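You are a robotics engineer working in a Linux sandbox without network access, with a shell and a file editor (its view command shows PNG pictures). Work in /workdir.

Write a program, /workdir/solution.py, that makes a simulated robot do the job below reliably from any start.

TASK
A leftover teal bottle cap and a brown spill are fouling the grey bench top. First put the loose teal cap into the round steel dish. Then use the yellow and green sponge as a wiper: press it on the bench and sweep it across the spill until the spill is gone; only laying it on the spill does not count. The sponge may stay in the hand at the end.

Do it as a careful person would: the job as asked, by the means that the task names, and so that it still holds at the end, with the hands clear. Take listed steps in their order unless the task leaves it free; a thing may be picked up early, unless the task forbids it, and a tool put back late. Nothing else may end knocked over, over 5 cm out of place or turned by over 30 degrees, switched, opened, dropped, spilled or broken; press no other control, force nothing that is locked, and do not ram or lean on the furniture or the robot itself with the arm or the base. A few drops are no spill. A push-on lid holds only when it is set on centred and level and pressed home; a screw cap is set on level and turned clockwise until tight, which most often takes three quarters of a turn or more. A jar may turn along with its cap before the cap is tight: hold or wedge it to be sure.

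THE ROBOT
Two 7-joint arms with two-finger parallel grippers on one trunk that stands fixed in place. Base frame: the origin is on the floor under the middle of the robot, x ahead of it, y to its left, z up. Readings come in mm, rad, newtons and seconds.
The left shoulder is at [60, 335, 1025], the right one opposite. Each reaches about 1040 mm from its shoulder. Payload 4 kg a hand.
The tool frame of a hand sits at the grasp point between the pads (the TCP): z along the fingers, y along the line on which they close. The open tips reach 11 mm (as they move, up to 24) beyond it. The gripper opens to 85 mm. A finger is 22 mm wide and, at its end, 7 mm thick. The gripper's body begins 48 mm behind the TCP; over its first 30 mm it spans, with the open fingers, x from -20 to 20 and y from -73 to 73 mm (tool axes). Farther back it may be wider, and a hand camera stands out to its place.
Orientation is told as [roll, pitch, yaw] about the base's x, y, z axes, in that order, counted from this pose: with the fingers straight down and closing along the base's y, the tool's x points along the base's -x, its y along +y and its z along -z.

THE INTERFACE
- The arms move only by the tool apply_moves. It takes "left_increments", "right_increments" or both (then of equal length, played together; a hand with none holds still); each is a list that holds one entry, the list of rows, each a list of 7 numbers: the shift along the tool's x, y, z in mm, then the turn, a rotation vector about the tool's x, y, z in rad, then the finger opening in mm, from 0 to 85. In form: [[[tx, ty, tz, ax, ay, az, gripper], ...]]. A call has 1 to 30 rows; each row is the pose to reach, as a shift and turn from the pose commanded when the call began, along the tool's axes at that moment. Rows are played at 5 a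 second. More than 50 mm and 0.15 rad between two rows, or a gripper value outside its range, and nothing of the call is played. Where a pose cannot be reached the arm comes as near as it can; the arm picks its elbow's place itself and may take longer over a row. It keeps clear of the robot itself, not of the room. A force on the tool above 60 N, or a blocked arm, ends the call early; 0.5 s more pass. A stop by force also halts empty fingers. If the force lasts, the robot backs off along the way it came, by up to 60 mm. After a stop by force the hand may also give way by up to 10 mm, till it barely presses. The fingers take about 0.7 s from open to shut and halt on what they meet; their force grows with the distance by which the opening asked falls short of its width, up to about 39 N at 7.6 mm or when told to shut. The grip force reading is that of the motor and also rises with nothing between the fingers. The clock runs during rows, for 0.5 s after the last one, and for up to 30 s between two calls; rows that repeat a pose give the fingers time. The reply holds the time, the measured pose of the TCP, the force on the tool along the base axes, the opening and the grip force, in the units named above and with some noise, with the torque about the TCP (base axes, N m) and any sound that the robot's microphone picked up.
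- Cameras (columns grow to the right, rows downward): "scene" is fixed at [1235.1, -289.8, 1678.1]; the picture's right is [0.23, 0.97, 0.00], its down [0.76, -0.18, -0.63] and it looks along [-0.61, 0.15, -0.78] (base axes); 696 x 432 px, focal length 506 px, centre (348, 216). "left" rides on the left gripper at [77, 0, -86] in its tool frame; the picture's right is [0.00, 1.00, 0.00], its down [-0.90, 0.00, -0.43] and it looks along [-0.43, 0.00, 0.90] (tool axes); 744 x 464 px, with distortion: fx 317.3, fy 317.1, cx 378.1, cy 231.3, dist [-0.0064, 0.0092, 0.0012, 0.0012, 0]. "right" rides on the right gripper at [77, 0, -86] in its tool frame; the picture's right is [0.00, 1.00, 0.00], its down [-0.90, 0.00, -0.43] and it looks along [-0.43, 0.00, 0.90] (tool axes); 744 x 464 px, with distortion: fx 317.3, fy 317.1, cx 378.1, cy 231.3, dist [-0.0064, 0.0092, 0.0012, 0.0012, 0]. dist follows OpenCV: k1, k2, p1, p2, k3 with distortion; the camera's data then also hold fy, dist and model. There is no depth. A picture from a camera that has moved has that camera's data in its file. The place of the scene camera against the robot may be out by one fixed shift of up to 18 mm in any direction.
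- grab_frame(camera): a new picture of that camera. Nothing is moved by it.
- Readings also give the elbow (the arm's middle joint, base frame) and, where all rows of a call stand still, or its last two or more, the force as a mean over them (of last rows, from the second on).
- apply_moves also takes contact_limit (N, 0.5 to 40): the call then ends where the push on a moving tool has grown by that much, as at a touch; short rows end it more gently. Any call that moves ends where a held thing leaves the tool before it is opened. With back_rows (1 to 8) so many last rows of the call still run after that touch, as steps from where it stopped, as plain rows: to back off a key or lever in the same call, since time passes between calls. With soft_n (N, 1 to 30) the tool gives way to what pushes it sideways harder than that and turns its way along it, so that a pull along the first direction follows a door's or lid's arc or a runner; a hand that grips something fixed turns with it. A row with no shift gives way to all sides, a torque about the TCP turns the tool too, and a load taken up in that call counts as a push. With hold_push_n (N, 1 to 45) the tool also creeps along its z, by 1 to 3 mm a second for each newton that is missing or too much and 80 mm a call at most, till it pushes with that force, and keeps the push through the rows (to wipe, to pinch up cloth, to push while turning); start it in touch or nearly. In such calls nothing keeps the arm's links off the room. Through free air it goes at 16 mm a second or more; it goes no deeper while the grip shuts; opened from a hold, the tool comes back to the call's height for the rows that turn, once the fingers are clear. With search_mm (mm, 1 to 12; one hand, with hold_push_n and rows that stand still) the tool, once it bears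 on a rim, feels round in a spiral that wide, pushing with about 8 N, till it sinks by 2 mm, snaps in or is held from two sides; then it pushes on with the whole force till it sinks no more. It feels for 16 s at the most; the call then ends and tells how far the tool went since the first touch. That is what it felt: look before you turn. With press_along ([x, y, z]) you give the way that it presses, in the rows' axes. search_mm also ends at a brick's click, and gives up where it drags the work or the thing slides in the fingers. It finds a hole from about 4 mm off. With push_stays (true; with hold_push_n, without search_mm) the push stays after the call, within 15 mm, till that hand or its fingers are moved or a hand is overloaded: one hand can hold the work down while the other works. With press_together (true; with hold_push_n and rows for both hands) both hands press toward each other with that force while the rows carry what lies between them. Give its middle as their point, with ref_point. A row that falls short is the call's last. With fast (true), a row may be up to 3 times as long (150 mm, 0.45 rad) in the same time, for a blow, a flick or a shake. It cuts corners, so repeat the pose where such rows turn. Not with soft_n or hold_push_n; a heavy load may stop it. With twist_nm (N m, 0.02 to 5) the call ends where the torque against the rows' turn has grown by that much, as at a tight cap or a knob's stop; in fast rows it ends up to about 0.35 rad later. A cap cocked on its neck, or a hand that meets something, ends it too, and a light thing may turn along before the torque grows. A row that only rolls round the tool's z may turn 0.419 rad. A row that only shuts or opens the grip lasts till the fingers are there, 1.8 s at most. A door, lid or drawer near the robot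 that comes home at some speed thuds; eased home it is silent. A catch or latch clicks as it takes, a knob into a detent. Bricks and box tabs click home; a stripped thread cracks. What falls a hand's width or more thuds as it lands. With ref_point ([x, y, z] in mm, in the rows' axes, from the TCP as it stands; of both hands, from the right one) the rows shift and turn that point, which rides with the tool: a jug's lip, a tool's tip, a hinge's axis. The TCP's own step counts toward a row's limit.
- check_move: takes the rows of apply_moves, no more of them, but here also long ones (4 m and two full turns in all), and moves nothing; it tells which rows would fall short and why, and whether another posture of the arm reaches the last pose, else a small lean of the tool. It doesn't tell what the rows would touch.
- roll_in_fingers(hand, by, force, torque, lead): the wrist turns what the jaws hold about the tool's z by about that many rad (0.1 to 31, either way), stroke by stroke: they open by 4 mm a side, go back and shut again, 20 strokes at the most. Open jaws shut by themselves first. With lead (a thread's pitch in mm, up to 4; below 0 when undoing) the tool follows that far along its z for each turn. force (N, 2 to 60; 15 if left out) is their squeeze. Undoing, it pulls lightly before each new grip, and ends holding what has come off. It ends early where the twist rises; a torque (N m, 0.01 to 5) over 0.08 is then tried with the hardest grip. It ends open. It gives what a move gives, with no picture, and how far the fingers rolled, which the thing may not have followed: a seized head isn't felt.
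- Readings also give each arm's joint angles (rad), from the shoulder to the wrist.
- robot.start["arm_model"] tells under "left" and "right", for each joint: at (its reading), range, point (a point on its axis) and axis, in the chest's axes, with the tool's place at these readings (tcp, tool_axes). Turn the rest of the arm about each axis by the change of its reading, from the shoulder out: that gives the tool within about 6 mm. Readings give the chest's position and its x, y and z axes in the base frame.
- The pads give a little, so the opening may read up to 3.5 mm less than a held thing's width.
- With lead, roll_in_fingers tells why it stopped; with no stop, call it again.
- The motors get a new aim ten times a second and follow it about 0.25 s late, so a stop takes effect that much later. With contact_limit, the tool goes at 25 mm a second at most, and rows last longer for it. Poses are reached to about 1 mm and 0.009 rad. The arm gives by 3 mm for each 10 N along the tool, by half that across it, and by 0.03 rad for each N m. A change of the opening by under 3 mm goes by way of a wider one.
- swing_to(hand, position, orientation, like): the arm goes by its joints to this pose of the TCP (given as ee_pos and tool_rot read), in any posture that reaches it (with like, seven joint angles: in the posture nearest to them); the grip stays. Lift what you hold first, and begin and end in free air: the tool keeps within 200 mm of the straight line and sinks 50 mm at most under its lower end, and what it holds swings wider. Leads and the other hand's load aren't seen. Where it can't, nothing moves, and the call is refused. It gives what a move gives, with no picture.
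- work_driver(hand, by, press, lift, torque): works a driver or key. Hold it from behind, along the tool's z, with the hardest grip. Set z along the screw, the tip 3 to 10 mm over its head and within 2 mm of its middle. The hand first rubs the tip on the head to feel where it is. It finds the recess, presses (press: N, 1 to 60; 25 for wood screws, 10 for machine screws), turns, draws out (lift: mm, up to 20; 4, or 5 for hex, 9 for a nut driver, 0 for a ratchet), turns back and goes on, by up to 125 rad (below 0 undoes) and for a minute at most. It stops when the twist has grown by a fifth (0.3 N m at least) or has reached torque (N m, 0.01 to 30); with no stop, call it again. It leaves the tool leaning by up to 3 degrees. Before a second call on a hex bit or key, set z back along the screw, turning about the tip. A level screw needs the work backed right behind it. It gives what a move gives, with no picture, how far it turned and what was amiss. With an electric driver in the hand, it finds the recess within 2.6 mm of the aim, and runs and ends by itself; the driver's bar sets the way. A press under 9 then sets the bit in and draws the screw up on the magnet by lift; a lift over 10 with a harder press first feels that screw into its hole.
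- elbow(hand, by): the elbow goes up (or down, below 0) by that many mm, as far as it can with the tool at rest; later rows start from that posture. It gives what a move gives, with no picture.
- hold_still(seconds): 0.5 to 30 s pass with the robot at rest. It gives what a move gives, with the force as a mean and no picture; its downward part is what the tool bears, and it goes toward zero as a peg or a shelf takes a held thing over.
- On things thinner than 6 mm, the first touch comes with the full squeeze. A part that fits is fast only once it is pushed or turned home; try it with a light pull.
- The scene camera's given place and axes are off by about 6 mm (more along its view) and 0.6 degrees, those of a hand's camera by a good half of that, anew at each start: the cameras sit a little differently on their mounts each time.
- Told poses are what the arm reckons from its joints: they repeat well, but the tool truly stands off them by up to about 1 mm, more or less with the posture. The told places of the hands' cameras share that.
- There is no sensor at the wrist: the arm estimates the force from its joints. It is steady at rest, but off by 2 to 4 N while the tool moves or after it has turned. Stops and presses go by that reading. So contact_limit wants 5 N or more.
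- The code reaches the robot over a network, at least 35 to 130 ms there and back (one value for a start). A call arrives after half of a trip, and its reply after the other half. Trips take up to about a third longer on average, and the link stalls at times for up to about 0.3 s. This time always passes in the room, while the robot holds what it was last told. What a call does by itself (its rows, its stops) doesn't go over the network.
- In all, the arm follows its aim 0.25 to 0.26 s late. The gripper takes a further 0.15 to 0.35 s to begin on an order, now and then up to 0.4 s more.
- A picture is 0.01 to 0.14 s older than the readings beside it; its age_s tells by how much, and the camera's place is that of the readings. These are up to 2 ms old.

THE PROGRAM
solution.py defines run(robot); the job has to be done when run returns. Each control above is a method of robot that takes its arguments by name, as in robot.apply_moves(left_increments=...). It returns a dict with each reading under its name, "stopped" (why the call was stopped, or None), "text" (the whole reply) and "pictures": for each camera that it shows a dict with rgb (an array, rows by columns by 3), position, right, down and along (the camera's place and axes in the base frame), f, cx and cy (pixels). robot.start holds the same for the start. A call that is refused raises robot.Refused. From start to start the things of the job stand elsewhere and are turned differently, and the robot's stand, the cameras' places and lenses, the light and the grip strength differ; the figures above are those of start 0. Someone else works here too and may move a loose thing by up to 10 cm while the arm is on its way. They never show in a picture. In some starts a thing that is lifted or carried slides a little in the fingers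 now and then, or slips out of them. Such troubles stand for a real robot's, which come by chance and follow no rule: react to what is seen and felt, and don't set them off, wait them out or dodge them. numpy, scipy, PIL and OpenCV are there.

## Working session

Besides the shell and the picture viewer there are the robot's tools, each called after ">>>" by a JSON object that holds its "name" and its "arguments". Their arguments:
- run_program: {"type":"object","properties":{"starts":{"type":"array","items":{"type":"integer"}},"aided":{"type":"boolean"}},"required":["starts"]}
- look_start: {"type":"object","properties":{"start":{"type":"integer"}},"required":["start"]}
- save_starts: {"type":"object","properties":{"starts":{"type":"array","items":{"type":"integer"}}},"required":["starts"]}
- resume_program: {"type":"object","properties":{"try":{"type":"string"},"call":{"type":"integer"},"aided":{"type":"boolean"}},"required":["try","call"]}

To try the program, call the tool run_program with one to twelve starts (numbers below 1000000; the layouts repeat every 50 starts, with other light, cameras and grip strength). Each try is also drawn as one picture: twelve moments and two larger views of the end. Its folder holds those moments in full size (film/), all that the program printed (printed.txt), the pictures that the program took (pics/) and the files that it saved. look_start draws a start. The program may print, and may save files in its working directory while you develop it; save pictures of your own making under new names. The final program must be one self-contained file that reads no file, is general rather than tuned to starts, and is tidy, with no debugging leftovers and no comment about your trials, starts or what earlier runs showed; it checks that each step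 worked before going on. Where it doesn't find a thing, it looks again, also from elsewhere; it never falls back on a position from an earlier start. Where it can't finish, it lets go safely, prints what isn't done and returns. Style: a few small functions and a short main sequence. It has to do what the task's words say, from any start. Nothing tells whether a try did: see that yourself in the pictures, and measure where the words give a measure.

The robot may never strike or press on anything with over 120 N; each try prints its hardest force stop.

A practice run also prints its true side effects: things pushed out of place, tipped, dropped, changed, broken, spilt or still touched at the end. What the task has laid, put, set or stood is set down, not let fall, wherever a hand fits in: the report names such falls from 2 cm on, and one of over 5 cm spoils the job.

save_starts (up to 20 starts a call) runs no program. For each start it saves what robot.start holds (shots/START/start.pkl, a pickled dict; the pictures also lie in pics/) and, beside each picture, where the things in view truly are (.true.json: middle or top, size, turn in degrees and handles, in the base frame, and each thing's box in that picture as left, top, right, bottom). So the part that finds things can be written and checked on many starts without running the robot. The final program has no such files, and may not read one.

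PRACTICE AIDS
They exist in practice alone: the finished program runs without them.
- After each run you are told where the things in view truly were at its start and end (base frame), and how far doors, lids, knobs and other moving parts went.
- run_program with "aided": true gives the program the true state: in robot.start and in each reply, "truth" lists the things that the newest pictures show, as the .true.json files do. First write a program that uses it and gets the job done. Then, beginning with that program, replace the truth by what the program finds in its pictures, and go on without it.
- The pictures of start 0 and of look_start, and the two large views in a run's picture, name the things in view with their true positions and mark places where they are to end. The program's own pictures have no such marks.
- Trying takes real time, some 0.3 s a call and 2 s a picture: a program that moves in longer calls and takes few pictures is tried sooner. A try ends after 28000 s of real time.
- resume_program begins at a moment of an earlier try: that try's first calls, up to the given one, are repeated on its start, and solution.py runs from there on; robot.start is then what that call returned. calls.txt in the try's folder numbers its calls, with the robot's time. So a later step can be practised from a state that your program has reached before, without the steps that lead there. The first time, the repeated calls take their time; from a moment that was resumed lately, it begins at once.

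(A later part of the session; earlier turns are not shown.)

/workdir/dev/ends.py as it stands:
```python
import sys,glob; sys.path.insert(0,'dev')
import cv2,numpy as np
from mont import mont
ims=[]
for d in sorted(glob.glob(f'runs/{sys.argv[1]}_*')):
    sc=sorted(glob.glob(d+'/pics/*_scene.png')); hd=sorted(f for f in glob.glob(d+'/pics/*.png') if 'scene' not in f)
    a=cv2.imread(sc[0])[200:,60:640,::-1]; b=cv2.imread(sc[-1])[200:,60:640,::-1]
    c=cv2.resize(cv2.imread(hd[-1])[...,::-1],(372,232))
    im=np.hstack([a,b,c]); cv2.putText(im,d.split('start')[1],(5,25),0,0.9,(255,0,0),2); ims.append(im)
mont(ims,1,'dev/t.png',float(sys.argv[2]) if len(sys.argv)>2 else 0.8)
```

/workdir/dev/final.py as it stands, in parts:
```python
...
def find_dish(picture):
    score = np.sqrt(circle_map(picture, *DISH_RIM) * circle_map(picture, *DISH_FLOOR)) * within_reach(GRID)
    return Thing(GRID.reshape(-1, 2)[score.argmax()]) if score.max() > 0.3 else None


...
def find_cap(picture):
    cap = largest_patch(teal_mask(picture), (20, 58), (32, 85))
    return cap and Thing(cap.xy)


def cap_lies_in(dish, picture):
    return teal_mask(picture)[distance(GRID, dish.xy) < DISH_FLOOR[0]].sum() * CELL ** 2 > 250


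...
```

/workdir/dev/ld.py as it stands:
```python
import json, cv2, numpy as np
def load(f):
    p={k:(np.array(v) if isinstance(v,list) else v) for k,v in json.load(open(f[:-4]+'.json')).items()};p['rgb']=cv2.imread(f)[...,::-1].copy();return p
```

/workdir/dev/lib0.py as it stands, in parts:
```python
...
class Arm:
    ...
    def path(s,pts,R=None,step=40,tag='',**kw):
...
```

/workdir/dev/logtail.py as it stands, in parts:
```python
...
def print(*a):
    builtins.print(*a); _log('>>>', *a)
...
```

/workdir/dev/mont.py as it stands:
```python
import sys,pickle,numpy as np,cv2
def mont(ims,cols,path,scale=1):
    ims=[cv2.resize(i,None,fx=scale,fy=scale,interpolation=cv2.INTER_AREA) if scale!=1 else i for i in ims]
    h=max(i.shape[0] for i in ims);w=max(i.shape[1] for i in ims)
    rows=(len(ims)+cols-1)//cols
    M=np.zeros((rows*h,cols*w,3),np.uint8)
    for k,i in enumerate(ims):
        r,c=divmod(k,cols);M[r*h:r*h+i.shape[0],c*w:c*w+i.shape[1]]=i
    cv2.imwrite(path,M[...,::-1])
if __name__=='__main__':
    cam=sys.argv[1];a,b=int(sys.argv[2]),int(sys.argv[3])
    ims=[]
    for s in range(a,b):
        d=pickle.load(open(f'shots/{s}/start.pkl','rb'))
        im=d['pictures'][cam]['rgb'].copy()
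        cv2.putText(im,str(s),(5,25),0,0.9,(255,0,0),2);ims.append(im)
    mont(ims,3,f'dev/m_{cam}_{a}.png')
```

View /workdir/dev/t.png

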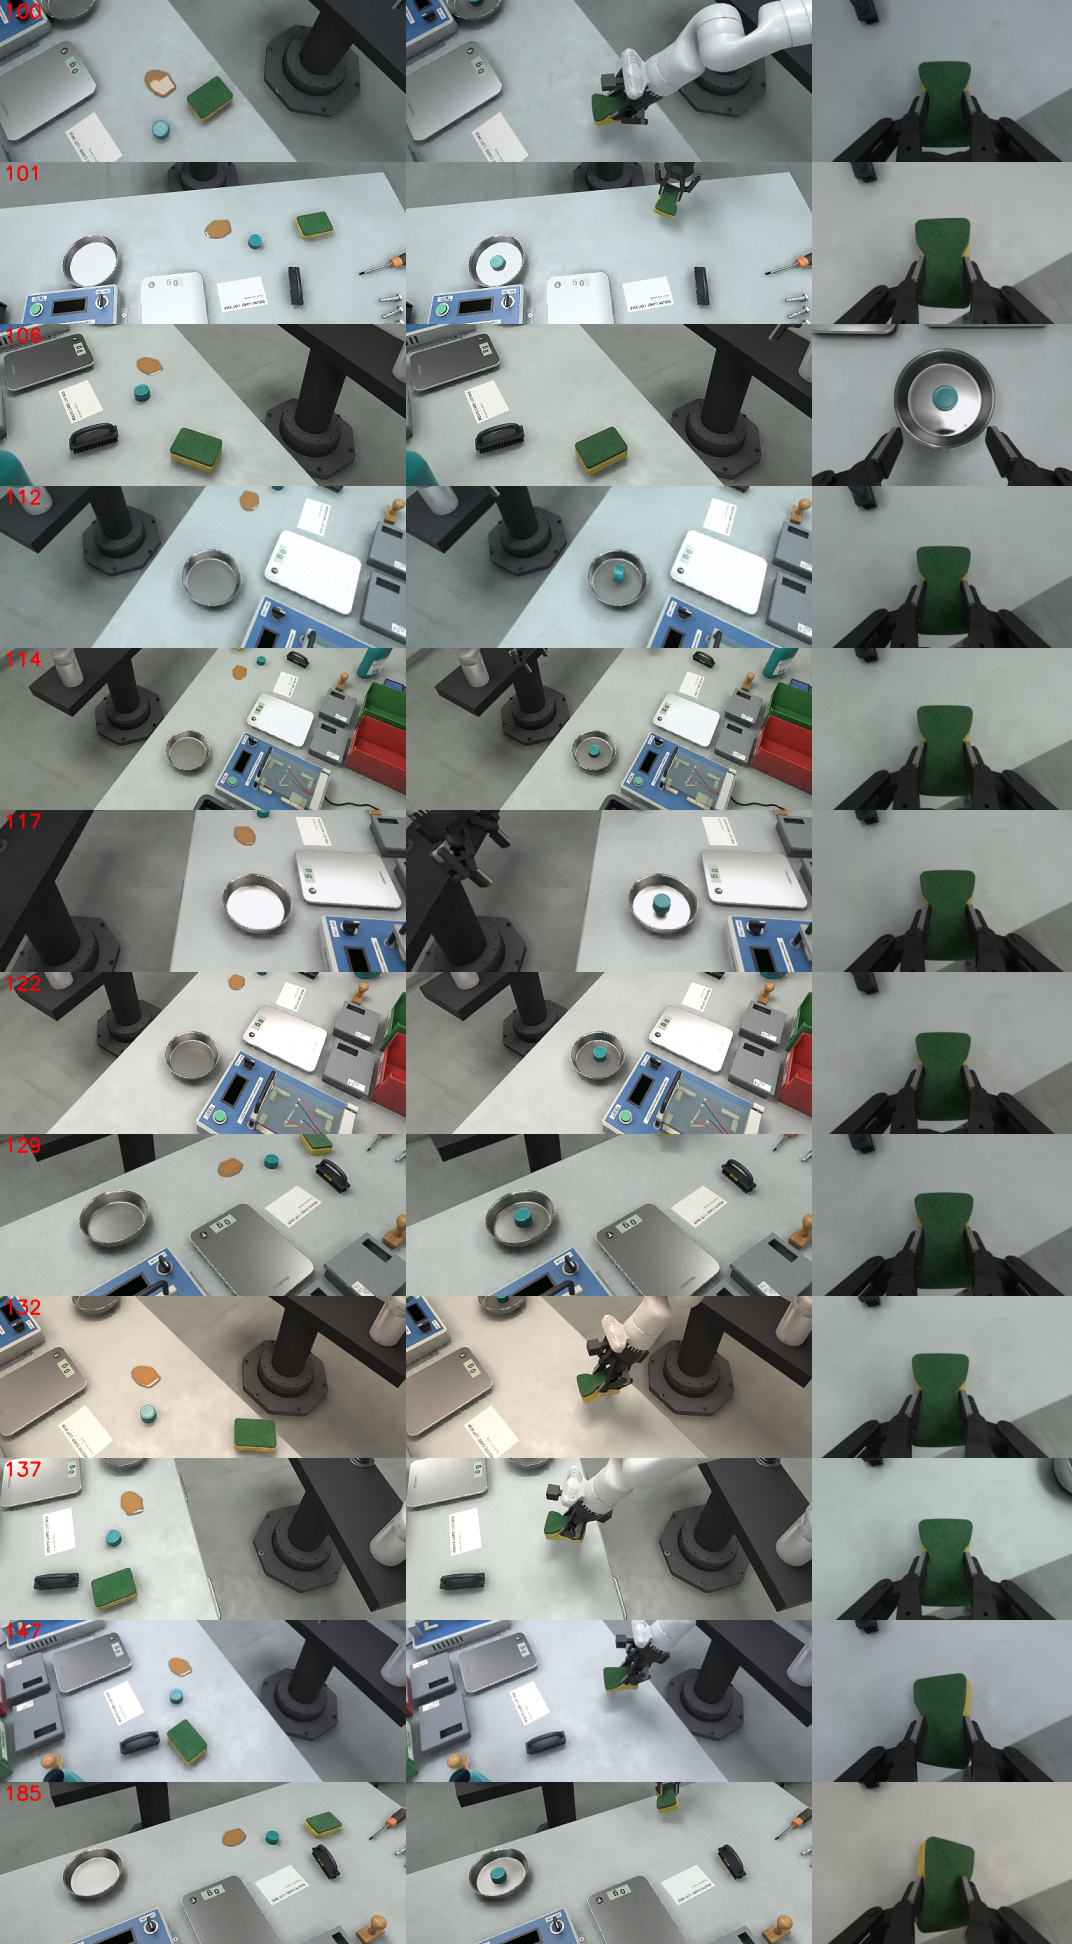

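View /workdir/dev/t2.png

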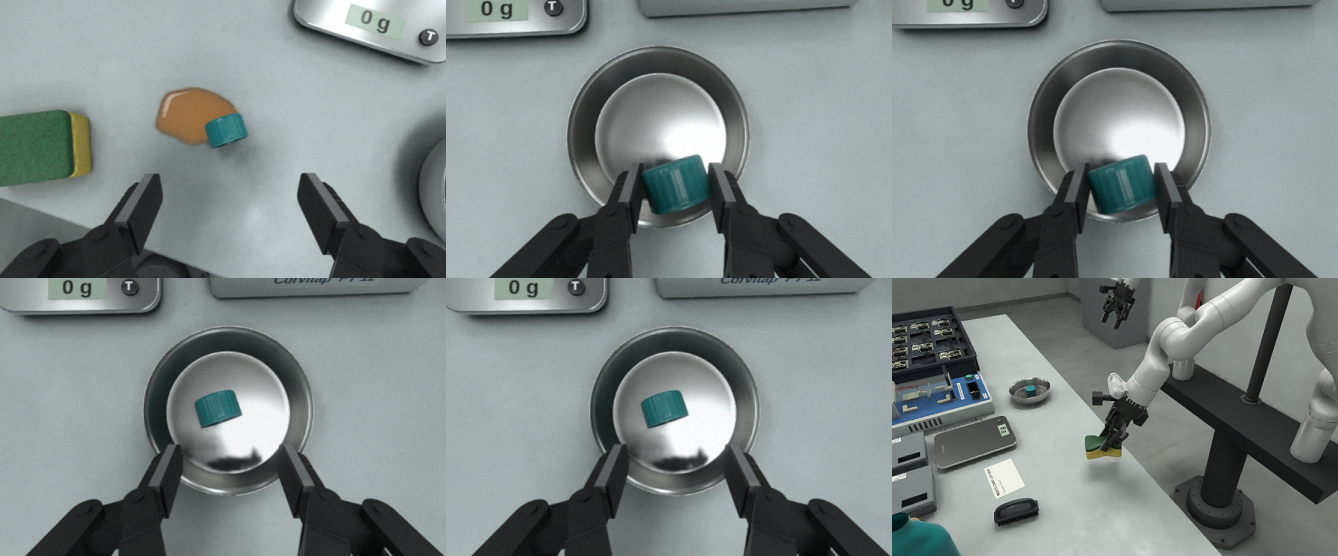

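>>> {"name": "run_program", "arguments": {"starts": [90,91,92,93,94,95,96,97,98,99]}}

```text
start 90: the program ran to its end; ended at 99 s after 60 calls; force stops 0; side effects: none; picture: runs/024_start90/film.png
truly, at the start (base frame, mm): lid middle [810.0, 150.0, 872.0], turned -90.0 degrees; steel parts dish middle [715.0, -216.0, 881.0], turned 149.0 degrees; sponge middle [672.0, 218.0, 876.0]
truly, at the end (base frame, mm): lid middle [712.0, -217.0, 886.0], turned -113.0 degrees; steel parts dish middle [715.0, -216.0, 881.0], turned 149.0 degrees; sponge middle [689.0, 180.0, 932.0]; antistatic brush middle [950.0, 230.0, 889.0], turned -10.0 degrees; left bench drawer middle [712.0, 320.0, 693.0], slid to 0.0 (shut 0.0, open 220.0); middle bench drawer middle [712.0, -60.0, 693.0], slid to 0.0 (shut 0.0, open 220.0); bench scale tare button middle [904.0, -155.0, 879.0], slid to -0.0 (shut 0.0, open 2.0); bench scale middle [990.0, -100.0, 869.0], turned -90.0 degrees
truly, parts that move: middle bench drawer slides from 0 (shut) to 220 (open) mm: 0 at the start, 0 to 0 on the way, 0 at the end; left bench drawer slides from 0 (shut) to 220 (open) mm: 0 at the start, 0 to 0 on the way, 0 at the end; bench scale tare button slides from 0 (shut) to 2 (open) mm: -0 at the start, -0 to -0 on the way, -0 at the end; tester power switch turns from 0 (shut) to 90 (open) degrees: 0 at the start, 0 to 0 on the way, 0 at the end; green test button slides from 0 (shut) to 4 (open) mm: -0 at the start, -0 to -0 on the way, -0 at the end; tester lid turns from 0 (shut) to 100 (open) degrees: 0 at the start, 0 to 0 on the way, 0 at the end
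Done: the cap lies in the dish and the spill is gone.

start 91: the program ran to its end; ended at 106 s after 60 calls; force stops 0; side effects: none; picture: runs/024_start91/film.png
truly, at the start (base frame, mm): lid middle [860.0, 150.0, 872.0], turned -90.0 degrees; steel parts dish middle [847.0, -350.0, 881.0], turned 134.0 degrees; sponge middle [748.0, 474.0, 876.0]
truly, at the end (base frame, mm): lid middle [844.0, -353.0, 886.0], turned -138.0 degrees; steel parts dish middle [847.0, -350.0, 881.0], turned 134.0 degrees; sponge middle [735.0, 181.0, 930.0]; antistatic brush middle [1000.0, 230.0, 889.0], turned -10.0 degrees; left bench drawer middle [762.0, 320.0, 693.0], slid to 0.0 (shut 0.0, open 220.0); route card middle [1000.0, 85.0, 860.0], turned -87.0 degrees; middle bench drawer middle [762.0, -60.0, 693.0], slid to 0.0 (shut 0.0, open 220.0); bench scale tare button middle [954.0, -155.0, 879.0], slid to -0.0 (shut 0.0, open 2.0); bench scale middle [1040.0, -100.0, 869.0], turned -90.0 degrees; cross screwdriver middle [970.0, 520.0, 875.0], turned -80.0 degrees
truly, parts that move: left bench drawer slides from 0 (shut) to 220 (open) mm: 0 at the start, 0 to 0 on the way, 0 at the end; middle bench drawer slides from 0 (shut) to 220 (open) mm: 0 at the start, 0 to 0 on the way, 0 at the end; bench scale tare button slides from 0 (shut) to 2 (open) mm: -0 at the start, -0 to -0 on the way, -0 at the end; tester power switch turns from 0 (shut) to 90 (open) degrees: 0 at the start, 0 to 0 on the way, 0 at the end; green test button slides from 0 (shut) to 4 (open) mm: -0 at the start, -0 to -0 on the way, -0 at the end; sprung test probes slides from 0 (shut) to 5 (open) mm: -0 at the start, -0 to -0 on the way, -0 at the end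; tester lid turns from 0 (shut) to 100 (open) degrees: 0 at the start, 0 to 0 on the way, 0 at the end
Setback in put_cap_in_dish: it slipped out of the fingers
Done: the cap lies in the dish and the spill is gone.

start 92: the program ran to its end; ended at 96 s after 56 calls; force stops 0; side effects: none; picture: runs/024_start92/film.png
truly, at the start (base frame, mm): lid middle [760.0, 100.0, 872.0], turned -90.0 degrees; steel parts dish middle [769.0, -413.0, 881.0], turned 166.0 degrees; sponge middle [602.0, 276.0, 876.0]
truly, at the end (base frame, mm): lid middle [772.0, -409.0, 886.0], turned -129.0 degrees; steel parts dish middle [769.0, -413.0, 881.0], turned 166.0 degrees; sponge middle [650.0, 136.0, 930.0]; antistatic brush middle [900.0, 180.0, 889.0], turned -10.0 degrees; left bench drawer middle [662.0, 270.0, 693.0], slid to 0.0 (shut 0.0, open 220.0); route card middle [900.0, 35.0, 860.0], turned -87.0 degrees; middle bench drawer middle [662.0, -110.0, 693.0], slid to 0.0 (shut 0.0, open 220.0); bench scale tare button middle [854.0, -205.0, 879.0], slid to -0.0 (shut 0.0, open 2.0); cross screwdriver middle [870.0, 470.0, 875.0], turned -80.0 degrees; bench scale middle [940.0, -150.0, 869.0], turned -90.0 degrees; bolt middle [960.0, 425.0, 869.0], turned -90.0 degrees
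truly, parts that move: left bench drawer slides from 0 (shut) to 220 (open) mm: 0 at the start, 0 to 0 on the way, 0 at the end; middle bench drawer slides from 0 (shut) to 220 (open) mm: 0 at the start, 0 to 0 on the way, 0 at the end; bench scale tare button slides from 0 (shut) to 2 (open) mm: -0 at the start, -0 to -0 on the way, -0 at the end; tester power switch turns from 0 (shut) to 90 (open) degrees: 0 at the start, 0 to 0 on the way, 0 at the end; green test button slides from 0 (shut) to 4 (open) mm: -0 at the start, -0 to -0 on the way, -0 at the end; tester lid turns from 0 (shut) to 100 (open) degrees: 0 at the start, 0 to 0 on the way, 0 at the end
Done: the cap lies in the dish and the spill is gone.

start 93: the program ran to its end; ended at 128 s after 77 calls; force stops 0; side effects: none; picture: runs/024_start93/film.png
truly, at the start (base frame, mm): lid middle [810.0, 100.0, 872.0], turned -90.0 degrees; steel parts dish middle [710.0, -353.0, 881.0], turned -56.0 degrees; sponge middle [655.0, 236.0, 876.0]
truly, at the end (base frame, mm): lid middle [710.0, -354.0, 886.0], turned -123.0 degrees; steel parts dish middle [710.0, -353.0, 881.0], turned -56.0 degrees; sponge middle [660.0, 241.0, 876.0]
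truly, parts that move: tester power switch turns from 0 (shut) to 90 (open) degrees: 0 at the start, 0 to 0 on the way, 0 at the end; green test button slides from 0 (shut) to 4 (open) mm: -0 at the start, -0 to -0 on the way, -0 at the end; bench scale tare button slides from 0 (shut) to 2 (open) mm: -0 at the start, -0 to -0 on the way, -0 at the end; middle bench drawer slides from 0 (shut) to 220 (open) mm: 0 at the start, 0 to 0 on the way, 0 at the end; left bench drawer slides from 0 (shut) to 220 (open) mm: 0 at the start, 0 to 0 on the way, 0 at the end; sprung test probes slides from 0 (shut) to 5 (open) mm: -0 at the start, -0 to -0 on the way, -0 at the end; tester lid turns from 0 (shut) to 100 (open) degrees: 0 at the start, 0 to 0 on the way, 0 at the end
Done: the cap lies in the dish and the spill is gone.

start 94: the program ran to its end; ended at 100 s after 60 calls; force stops 0; side effects: none; picture: runs/024_start94/film.png
truly, at the start (base frame, mm): lid middle [860.0, 100.0, 872.0], turned -90.0 degrees; steel parts dish middle [802.0, -223.0, 881.0], turned -129.0 degrees; sponge middle [803.0, 471.0, 876.0]
truly, at the end (base frame, mm): lid middle [805.0, -221.0, 886.0], turned -110.0 degrees; steel parts dish middle [802.0, -223.0, 881.0], turned -129.0 degrees; sponge middle [744.0, 132.0, 932.0]; antistatic brush middle [1000.0, 180.0, 889.0], turned -10.0 degrees; left bench drawer middle [762.0, 270.0, 693.0], slid to 0.0 (shut 0.0, open 220.0); route card middle [1000.0, 35.0, 860.0], turned -87.0 degrees; middle bench drawer middle [762.0, -110.0, 693.0], slid to 0.0 (shut 0.0, open 220.0); bench scale tare button middle [954.0, -205.0, 879.0], slid to -0.0 (shut 0.0, open 2.0); cross screwdriver middle [970.0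, 470.0, 875.0], turned -80.0 degrees; bench scale middle [1040.0, -150.0, 869.0], turned -90.0 degrees; bolt middle [1060.0, 425.0, 869.0], turned -90.0 degrees
truly, parts that move: left bench drawer slides from 0 (shut) to 220 (open) mm: 0 at the start, 0 to 0 on the way, 0 at the end; middle bench drawer slides from 0 (shut) to 220 (open) mm: 0 at the start, 0 to 0 on the way, 0 at the end; bench scale tare button slides from 0 (shut) to 2 (open) mm: -0 at the start, -0 to -0 on the way, -0 at the end; tester power switch turns from 0 (shut) to 90 (open) degrees: 0 at the start, 0 to 0 on the way, 0 at the end; sprung test probes slides from 0 (shut) to 5 (open) mm: -0 at the start, -0 to -0 on the way, -0 at the end; tester lid turns from 0 (shut) to 100 (open) degrees: 0 at the start, 0 to 0 on the way, 0 at the end
Done: the cap lies in the dish and the spill is gone.

start 95: the program ran to its end; ended at 104 s after 52 calls; force stops 0; side effects: none; picture: runs/024_start95/film.png
truly, at the start (base frame, mm): lid middle [860.0, 100.0, 872.0], turned -90.0 degrees; steel parts dish middle [724.0, -163.0, 881.0], turned 23.0 degrees; sponge middle [695.0, 303.0, 876.0]
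truly, at the end (base frame, mm): lid middle [726.0, -165.0, 886.0], turned -104.0 degrees; steel parts dish middle [724.0, -163.0, 881.0], turned 23.0 degrees; sponge middle [743.0, 134.0, 930.0]; antistatic brush middle [1000.0, 180.0, 889.0], turned -10.0 degrees; left bench drawer middle [762.0, 270.0, 693.0], slid to 0.0 (shut 0.0, open 220.0); route card middle [1000.0, 35.0, 860.0], turned -87.0 degrees; middle bench drawer middle [762.0, -110.0, 693.0], slid to 0.0 (shut 0.0, open 220.0); bench scale tare button middle [954.0, -205.0, 879.0], slid to -0.0 (shut 0.0, open 2.0); cross screwdriver middle [970.0, 470.0, 875.0], turned -80.0 degrees; bench scale middle [1040.0, -150.0, 869.0], turned -90.0 degrees; bolt middle [1060.0, 425.0, 869.0], turned -90.0 degrees
truly, parts that move: bench scale tare button slides from 0 (shut) to 2 (open) mm: -0 at the start, -0 to -0 on the way, -0 at the end; middle bench drawer slides from 0 (shut) to 220 (open) mm: 0 at the start, 0 to 0 on the way, 0 at the end; left bench drawer slides from 0 (shut) to 220 (open) mm: 0 at the start, 0 to 0 on the way, 0 at the end
Done: the cap lies in the dish and the spill is gone.

start 96: the program ran to its end; ended at 103 s after 58 calls; force stops 0; side effects: none; picture: runs/024_start96/film.png
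truly, at the start (base frame, mm): lid middle [760.0, 100.0, 872.0], turned -90.0 degrees; steel parts dish middle [712.0, -219.0, 881.0], turned 80.0 degrees; sponge middle [603.0, 116.0, 876.0]
truly, at the end (base frame, mm): lid middle [714.0, -221.0, 886.0], turned -112.0 degrees; steel parts dish middle [712.0, -219.0, 881.0], turned 80.0 degrees; sponge middle [653.0, 133.0, 931.0]; antistatic brush middle [900.0, 180.0, 889.0], turned -10.0 degrees; left bench drawer middle [662.0, 270.0, 693.0], slid to 0.0 (shut 0.0, open 220.0); route card middle [900.0, 35.0, 860.0], turned -87.0 degrees; middle bench drawer middle [662.0, -110.0, 693.0], slid to 0.0 (shut 0.0, open 220.0); bench scale tare button middle [854.0, -205.0, 879.0], slid to -0.0 (shut 0.0, open 2.0); cross screwdriver middle [870.0, 470.0, 875.0], turned -80.0 degrees; bench scale middle [940.0, -150.0, 869.0], turned -90.0 degrees; bolt middle [960.0, 425.0, 869.0], turned -90.0 degrees
truly, parts that move: left bench drawer slides from 0 (shut) to 220 (open) mm: 0 at the start, 0 to 0 on the way, 0 at the end; middle bench drawer slides from 0 (shut) to 220 (open) mm: 0 at the start, 0 to 0 on the way, 0 at the end; bench scale tare button slides from 0 (shut) to 2 (open) mm: -0 at the start, -0 to -0 on the way, -0 at the end; tester power switch turns from 0 (shut) to 90 (open) degrees: 0 at the start, 0 to 0 on the way, 0 at the end
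Done: the cap lies in the dish and the spill is gone.

start 97: the program ran to its end; ended at 106 s after 58 calls; force stops 0; side effects: none; picture: runs/024_start97/film.png
truly, at the start (base frame, mm): lid middle [810.0, 100.0, 872.0], turned -90.0 degrees; steel parts dish middle [784.0, -441.0, 881.0], turned 78.0 degrees; sponge middle [844.0, 235.0, 876.0]
truly, at the end (base frame, mm): lid middle [784.0, -441.0, 886.0], turned -129.0 degrees; steel parts dish middle [784.0, -441.0, 881.0], turned 78.0 degrees; sponge middle [700.0, 133.0, 931.0]; antistatic brush middle [950.0, 180.0, 889.0], turned -10.0 degrees; left bench drawer middle [712.0, 270.0, 693.0], slid to 0.0 (shut 0.0, open 220.0); route card middle [950.0, 35.0, 860.0], turned -87.0 degrees; middle bench drawer middle [712.0, -110.0, 693.0], slid to 0.0 (shut 0.0, open 220.0); bench scale tare button middle [904.0, -205.0, 879.0], slid to -0.0 (shut 0.0, open 2.0); bench scale middle [990.0, -150.0, 869.0], turned -90.0 degrees
truly, parts that move: bench scale tare button slides from 0 (shut) to 2 (open) mm: -0 at the start, -0 to -0 on the way, -0 at the end; middle bench drawer slides from 0 (shut) to 220 (open) mm: 0 at the start, 0 to 0 on the way, 0 at the end; left bench drawer slides from 0 (shut) to 220 (open) mm: 0 at the start, 0 to 0 on the way, 0 at the end; green test button slides from 0 (shut) to 4 (open) mm: -0 at the start, -0 to -0 on the way, -0 at the end; tester power switch turns from 0 (shut) to 90 (open) degrees: 0 at the start, 0 to 0 on the way, 0 at the end; sprung test probes slides from 0 (shut) to 5 (open) mm: -0 at the start, -0 to -0 on the way, -0 at the end; tester lid turns from 0 (shut) to 100 (open) degrees: 0 at the start, 0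 to 0 on the way, 0 at the end
Done: the cap lies in the dish and the spill is gone.

start 98: the program ran to its end; ended at 109 s after 58 calls; force stops 0; side effects: none; picture: runs/024_start98/film.png
truly, at the start (base frame, mm): lid middle [760.0, 100.0, 872.0], turned -90.0 degrees; steel parts dish middle [749.0, -353.0, 881.0], turned -42.0 degrees; sponge middle [674.0, 323.0, 876.0]
truly, at the end (base frame, mm): lid middle [747.0, -353.0, 886.0], turned -124.0 degrees; steel parts dish middle [749.0, -353.0, 881.0], turned -42.0 degrees; sponge middle [651.0, 139.0, 930.0]; antistatic brush middle [900.0, 180.0, 889.0], turned -10.0 degrees; left bench drawer middle [662.0, 270.0, 693.0], slid to 0.0 (shut 0.0, open 220.0); route card middle [900.0, 35.0, 860.0], turned -87.0 degrees; middle bench drawer middle [662.0, -110.0, 693.0], slid to 0.0 (shut 0.0, open 220.0); bench scale tare button middle [854.0, -205.0, 879.0], slid to -0.0 (shut 0.0, open 2.0); cross screwdriver middle [870.0, 470.0, 875.0], turned -80.0 degrees; bench scale middle [940.0, -150.0, 869.0], turned -90.0 degrees; bolt middle [960.0, 425.0, 869.0], turned -90.0 degrees
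truly, parts that move: left bench drawer slides from 0 (shut) to 220 (open) mm: 0 at the start, 0 to 0 on the way, 0 at the end; middle bench drawer slides from 0 (shut) to 220 (open) mm: 0 at the start, 0 to 0 on the way, 0 at the end; bench scale tare button slides from 0 (shut) to 2 (open) mm: -0 at the start, -0 to -0 on the way, -0 at the end; tester power switch turns from 0 (shut) to 90 (open) degrees: 0 at the start, 0 to 0 on the way, 0 at the end; green test button slides from 0 (shut) to 4 (open) mm: -0 at the start, -0 to -0 on the way, -0 at the end; tester lid turns from 0 (shut) to 100 (open) degrees: 0 at the start, 0 to 0 on the way, 0 at the end
Done: the cap lies in the dish and the spill is gone.

start 99: the program ran to its end; ended at 103 s after 60 calls; force stops 0; side effects: none; picture: runs/024_start99/film.png
truly, at the start (base frame, mm): lid middle [760.0, 100.0, 872.0], turned -90.0 degrees; steel parts dish middle [771.0, -452.0, 881.0], turned -158.0 degrees; sponge middle [764.0, 280.0, 876.0]
truly, at the end (base frame, mm): lid middle [773.0, -455.0, 886.0], turned -132.0 degrees; steel parts dish middle [771.0, -452.0, 881.0], turned -158.0 degrees; sponge middle [651.0, 133.0, 930.0]; antistatic brush middle [900.0, 180.0, 889.0], turned -10.0 degrees; route card middle [900.0, 35.0, 860.0], turned -87.0 degrees; left bench drawer middle [662.0, 270.0, 693.0], slid to 0.0 (shut 0.0, open 220.0); middle bench drawer middle [662.0, -110.0, 693.0], slid to 0.0 (shut 0.0, open 220.0); bench scale tare button middle [854.0, -205.0, 879.0], slid to -0.0 (shut 0.0, open 2.0); bench scale middle [940.0, -150.0, 869.0], turned -90.0 degrees
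truly, parts that move: left bench drawer slides from 0 (shut) to 220 (open) mm: 0 at the start, 0 to 0 on the way, 0 at the end; bench scale tare button slides from 0 (shut) to 2 (open) mm: -0 at the start, -0 to -0 on the way, -0 at the end; middle bench drawer slides from 0 (shut) to 220 (open) mm: 0 at the start, 0 to 0 on the way, 0 at the end; tester power switch turns from 0 (shut) to 90 (open) degrees: 0 at the start, 0 to 0 on the way, 0 at the end; green test button slides from 0 (shut) to 4 (open) mm: -0 at the start, -0 to -0 on the way, -0 at the end; sprung test probes slides from 0 (shut) to 5 (open) mm: -0 at the start, -0 to -0 on the way, -0 at the end; tester lid turns from 0 (shut) to 100 (open) degrees: 0 at the start, 0 to 0 on the way, 0 at the end
Done: the cap lies in the dish and the spill is gone.
```

```bash
cd /workdir && python dev/ends.py 024 0.7 && head -32 runs/024_start91/calls.txt | tr '\n' ';'; echo; python - <<'EOF'
import sys; sys.path.insert(0,'dev')
import cv2, glob
from mont import mont
a=sorted(glob.glob('runs/024_start91/pics/*.png'))
a=[f for f in a if not f.endswith('left.png')][4:10]; print(a)
mont([cv2.resize(cv2.imread(f)[...,::-1],(744,464)) for f in a],3,'dev/t2.png',0.6)
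EOF
cmp solution.py runs/024_start99/solution.py && cmp solution.py dev/final.py && echo "solution.py is the tested file"; grep -n "open(\|truth\|pickle\|imwrite" solution.py
```

```text
1 8.3 s swing_to;2 16.1 s swing_to;3 16.3 s grab_frame;4 16.8 s grab_frame;5 17.0 s grab_frame;6 21.2 s apply_moves;7 21.2 s grab_frame;8 22.3 s apply_moves;9 22.4 s grab_frame;10 23.9 s apply_moves;11 26.7 s apply_moves;12 27.5 s apply_moves;13 29.5 s apply_moves;14 31.4 s apply_moves;15 35.7 s apply_moves;16 37.2 s apply_moves;17 39.3 s apply_moves;18 42.2 s apply_moves;19 42.2 s grab_frame;20 42.8 s grab_frame;21 46.3 s apply_moves;22 46.3 s grab_frame;23 47.5 s apply_moves;24 47.6 s grab_frame;25 48.0 s grab_frame;26 50.1 s apply_moves;27 52.8 s apply_moves;28 52.9 s grab_frame;29 56.3 s apply_moves;30 56.3 s grab_frame;31 57.3 s apply_moves;32 57.4 s grab_frame;
['runs/024_start91/pics/007_scene.png', 'runs/024_start91/pics/009_right.png', 'runs/024_start91/pics/012_right.png', 'runs/024_start91/pics/025_scene.png', 'runs/024_start91/pics/026_scene.png', 'runs/024_start91/pics/028_right.png']
solution.py is the tested file
```

View /workdir/dev/t.png

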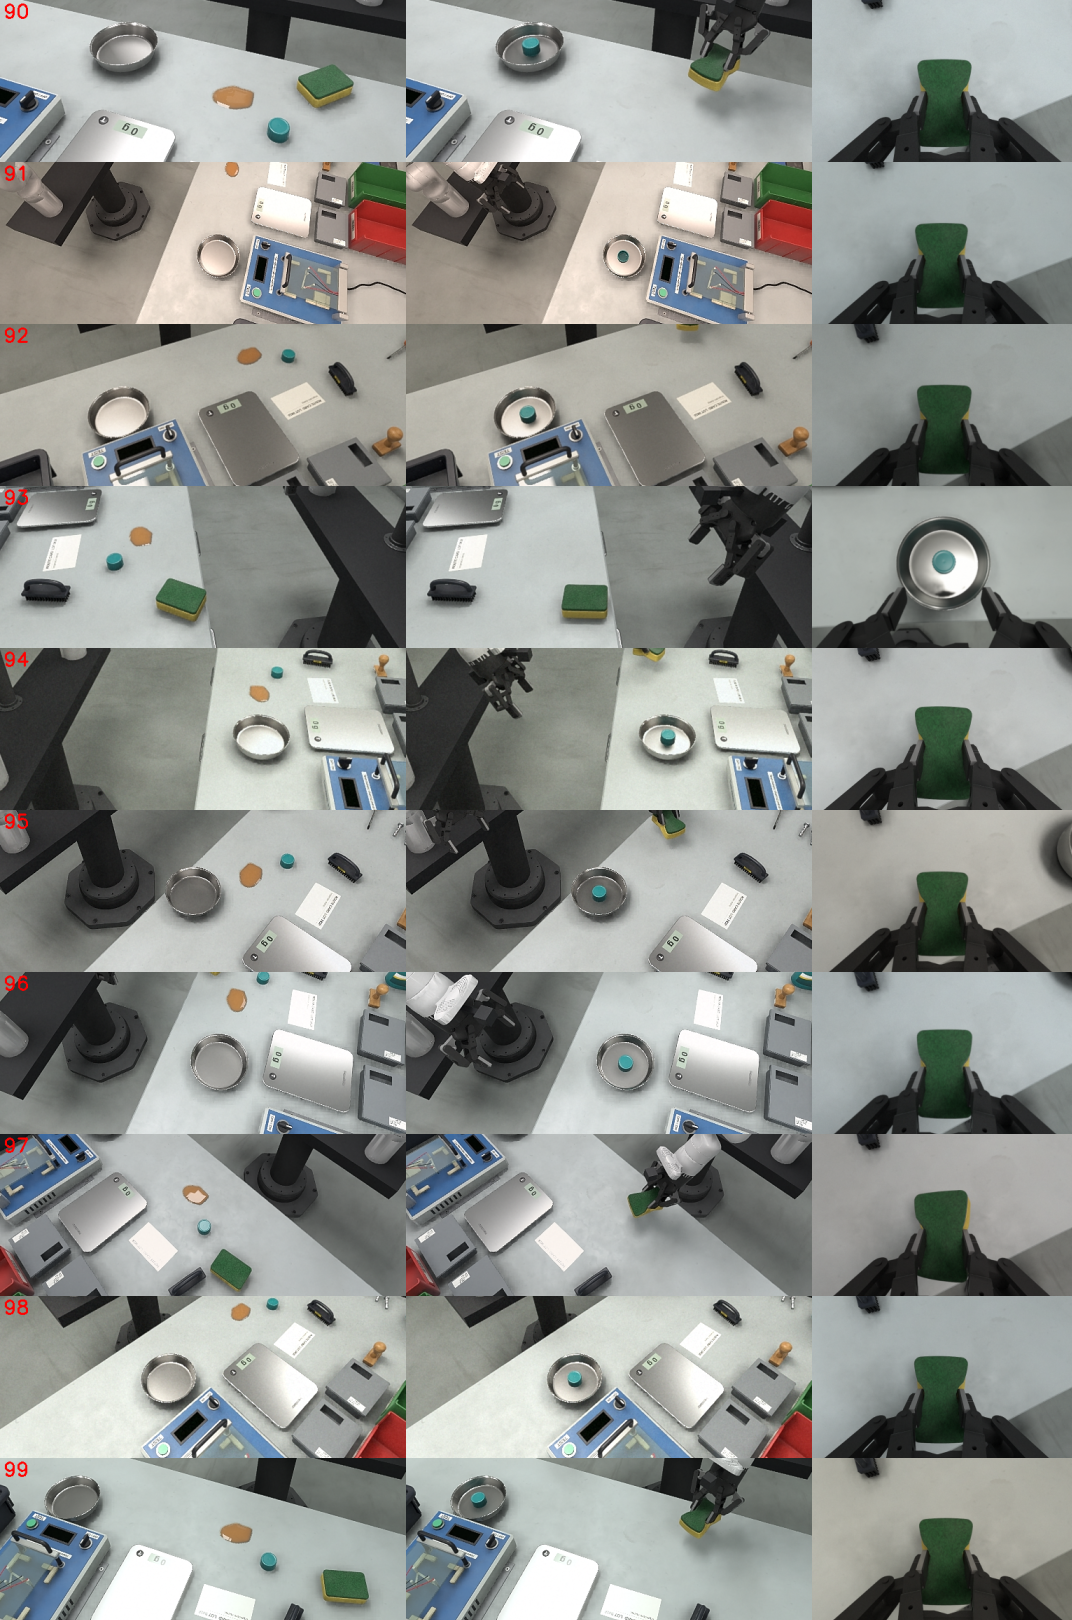

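View /workdir/dev/t2.png

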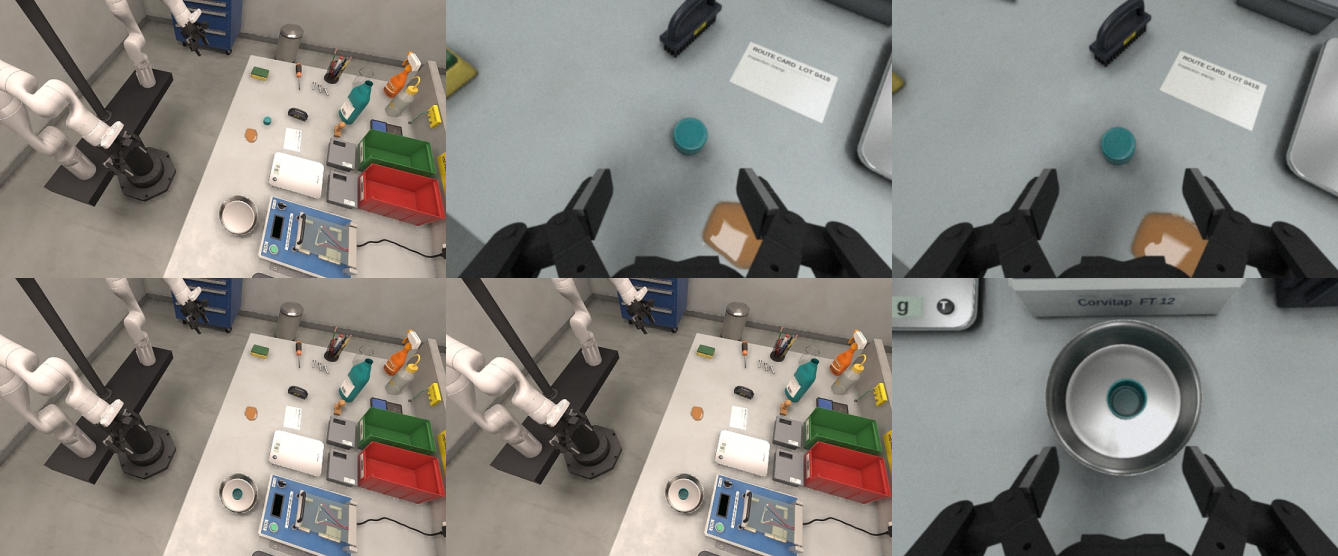

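```bash
cd /workdir && python - <<'EOF'
import sys, glob; sys.path.insert(0,'dev')
import final as F
from ld import load
for f in sorted(glob.glob('runs/023_start117/pics/*_scene.png')):
    p=load(f); c=F.find_cap(p); d=F.find_dish(p)
    print(f[-13:], 'cap', c and c.xy.round(), 'in dish', bool(d and F.cap_lies_in(d,p)))
EOF
grep -l slipped runs/023_*/printed.txt runs/024_*/printed.txt; echo ---; grep -l slipped runs/01[456]_*/printed.txt; cmp solution.py runs/024_start99/solution.py && echo final-file-ok
```

```text
000_scene.png cap [817. 152.] in dish False
005_scene.png cap [817. 152.] in dish False
006_scene.png cap [817. 152.] in dish False
007_scene.png cap [817. 152.] in dish False
025_scene.png cap [750. -68.] in dish False
026_scene.png cap [750. -67.] in dish False
033_scene.png cap [751. -66.] in dish False
058_scene.png cap [ 778. -213.] in dish True
068_scene.png cap [ 778. -213.] in dish True
100_scene.png cap [ 778. -213.] in dish True
runs/023_start112/printed.txt
runs/023_start117/printed.txt
runs/024_start91/printed.txt
---
runs/014_start59/printed.txt
runs/014_start65/printed.txt
runs/015_start83/printed.txt
runs/016_start43/printed.txt
runs/016_start47/printed.txt
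final-file-ok
```

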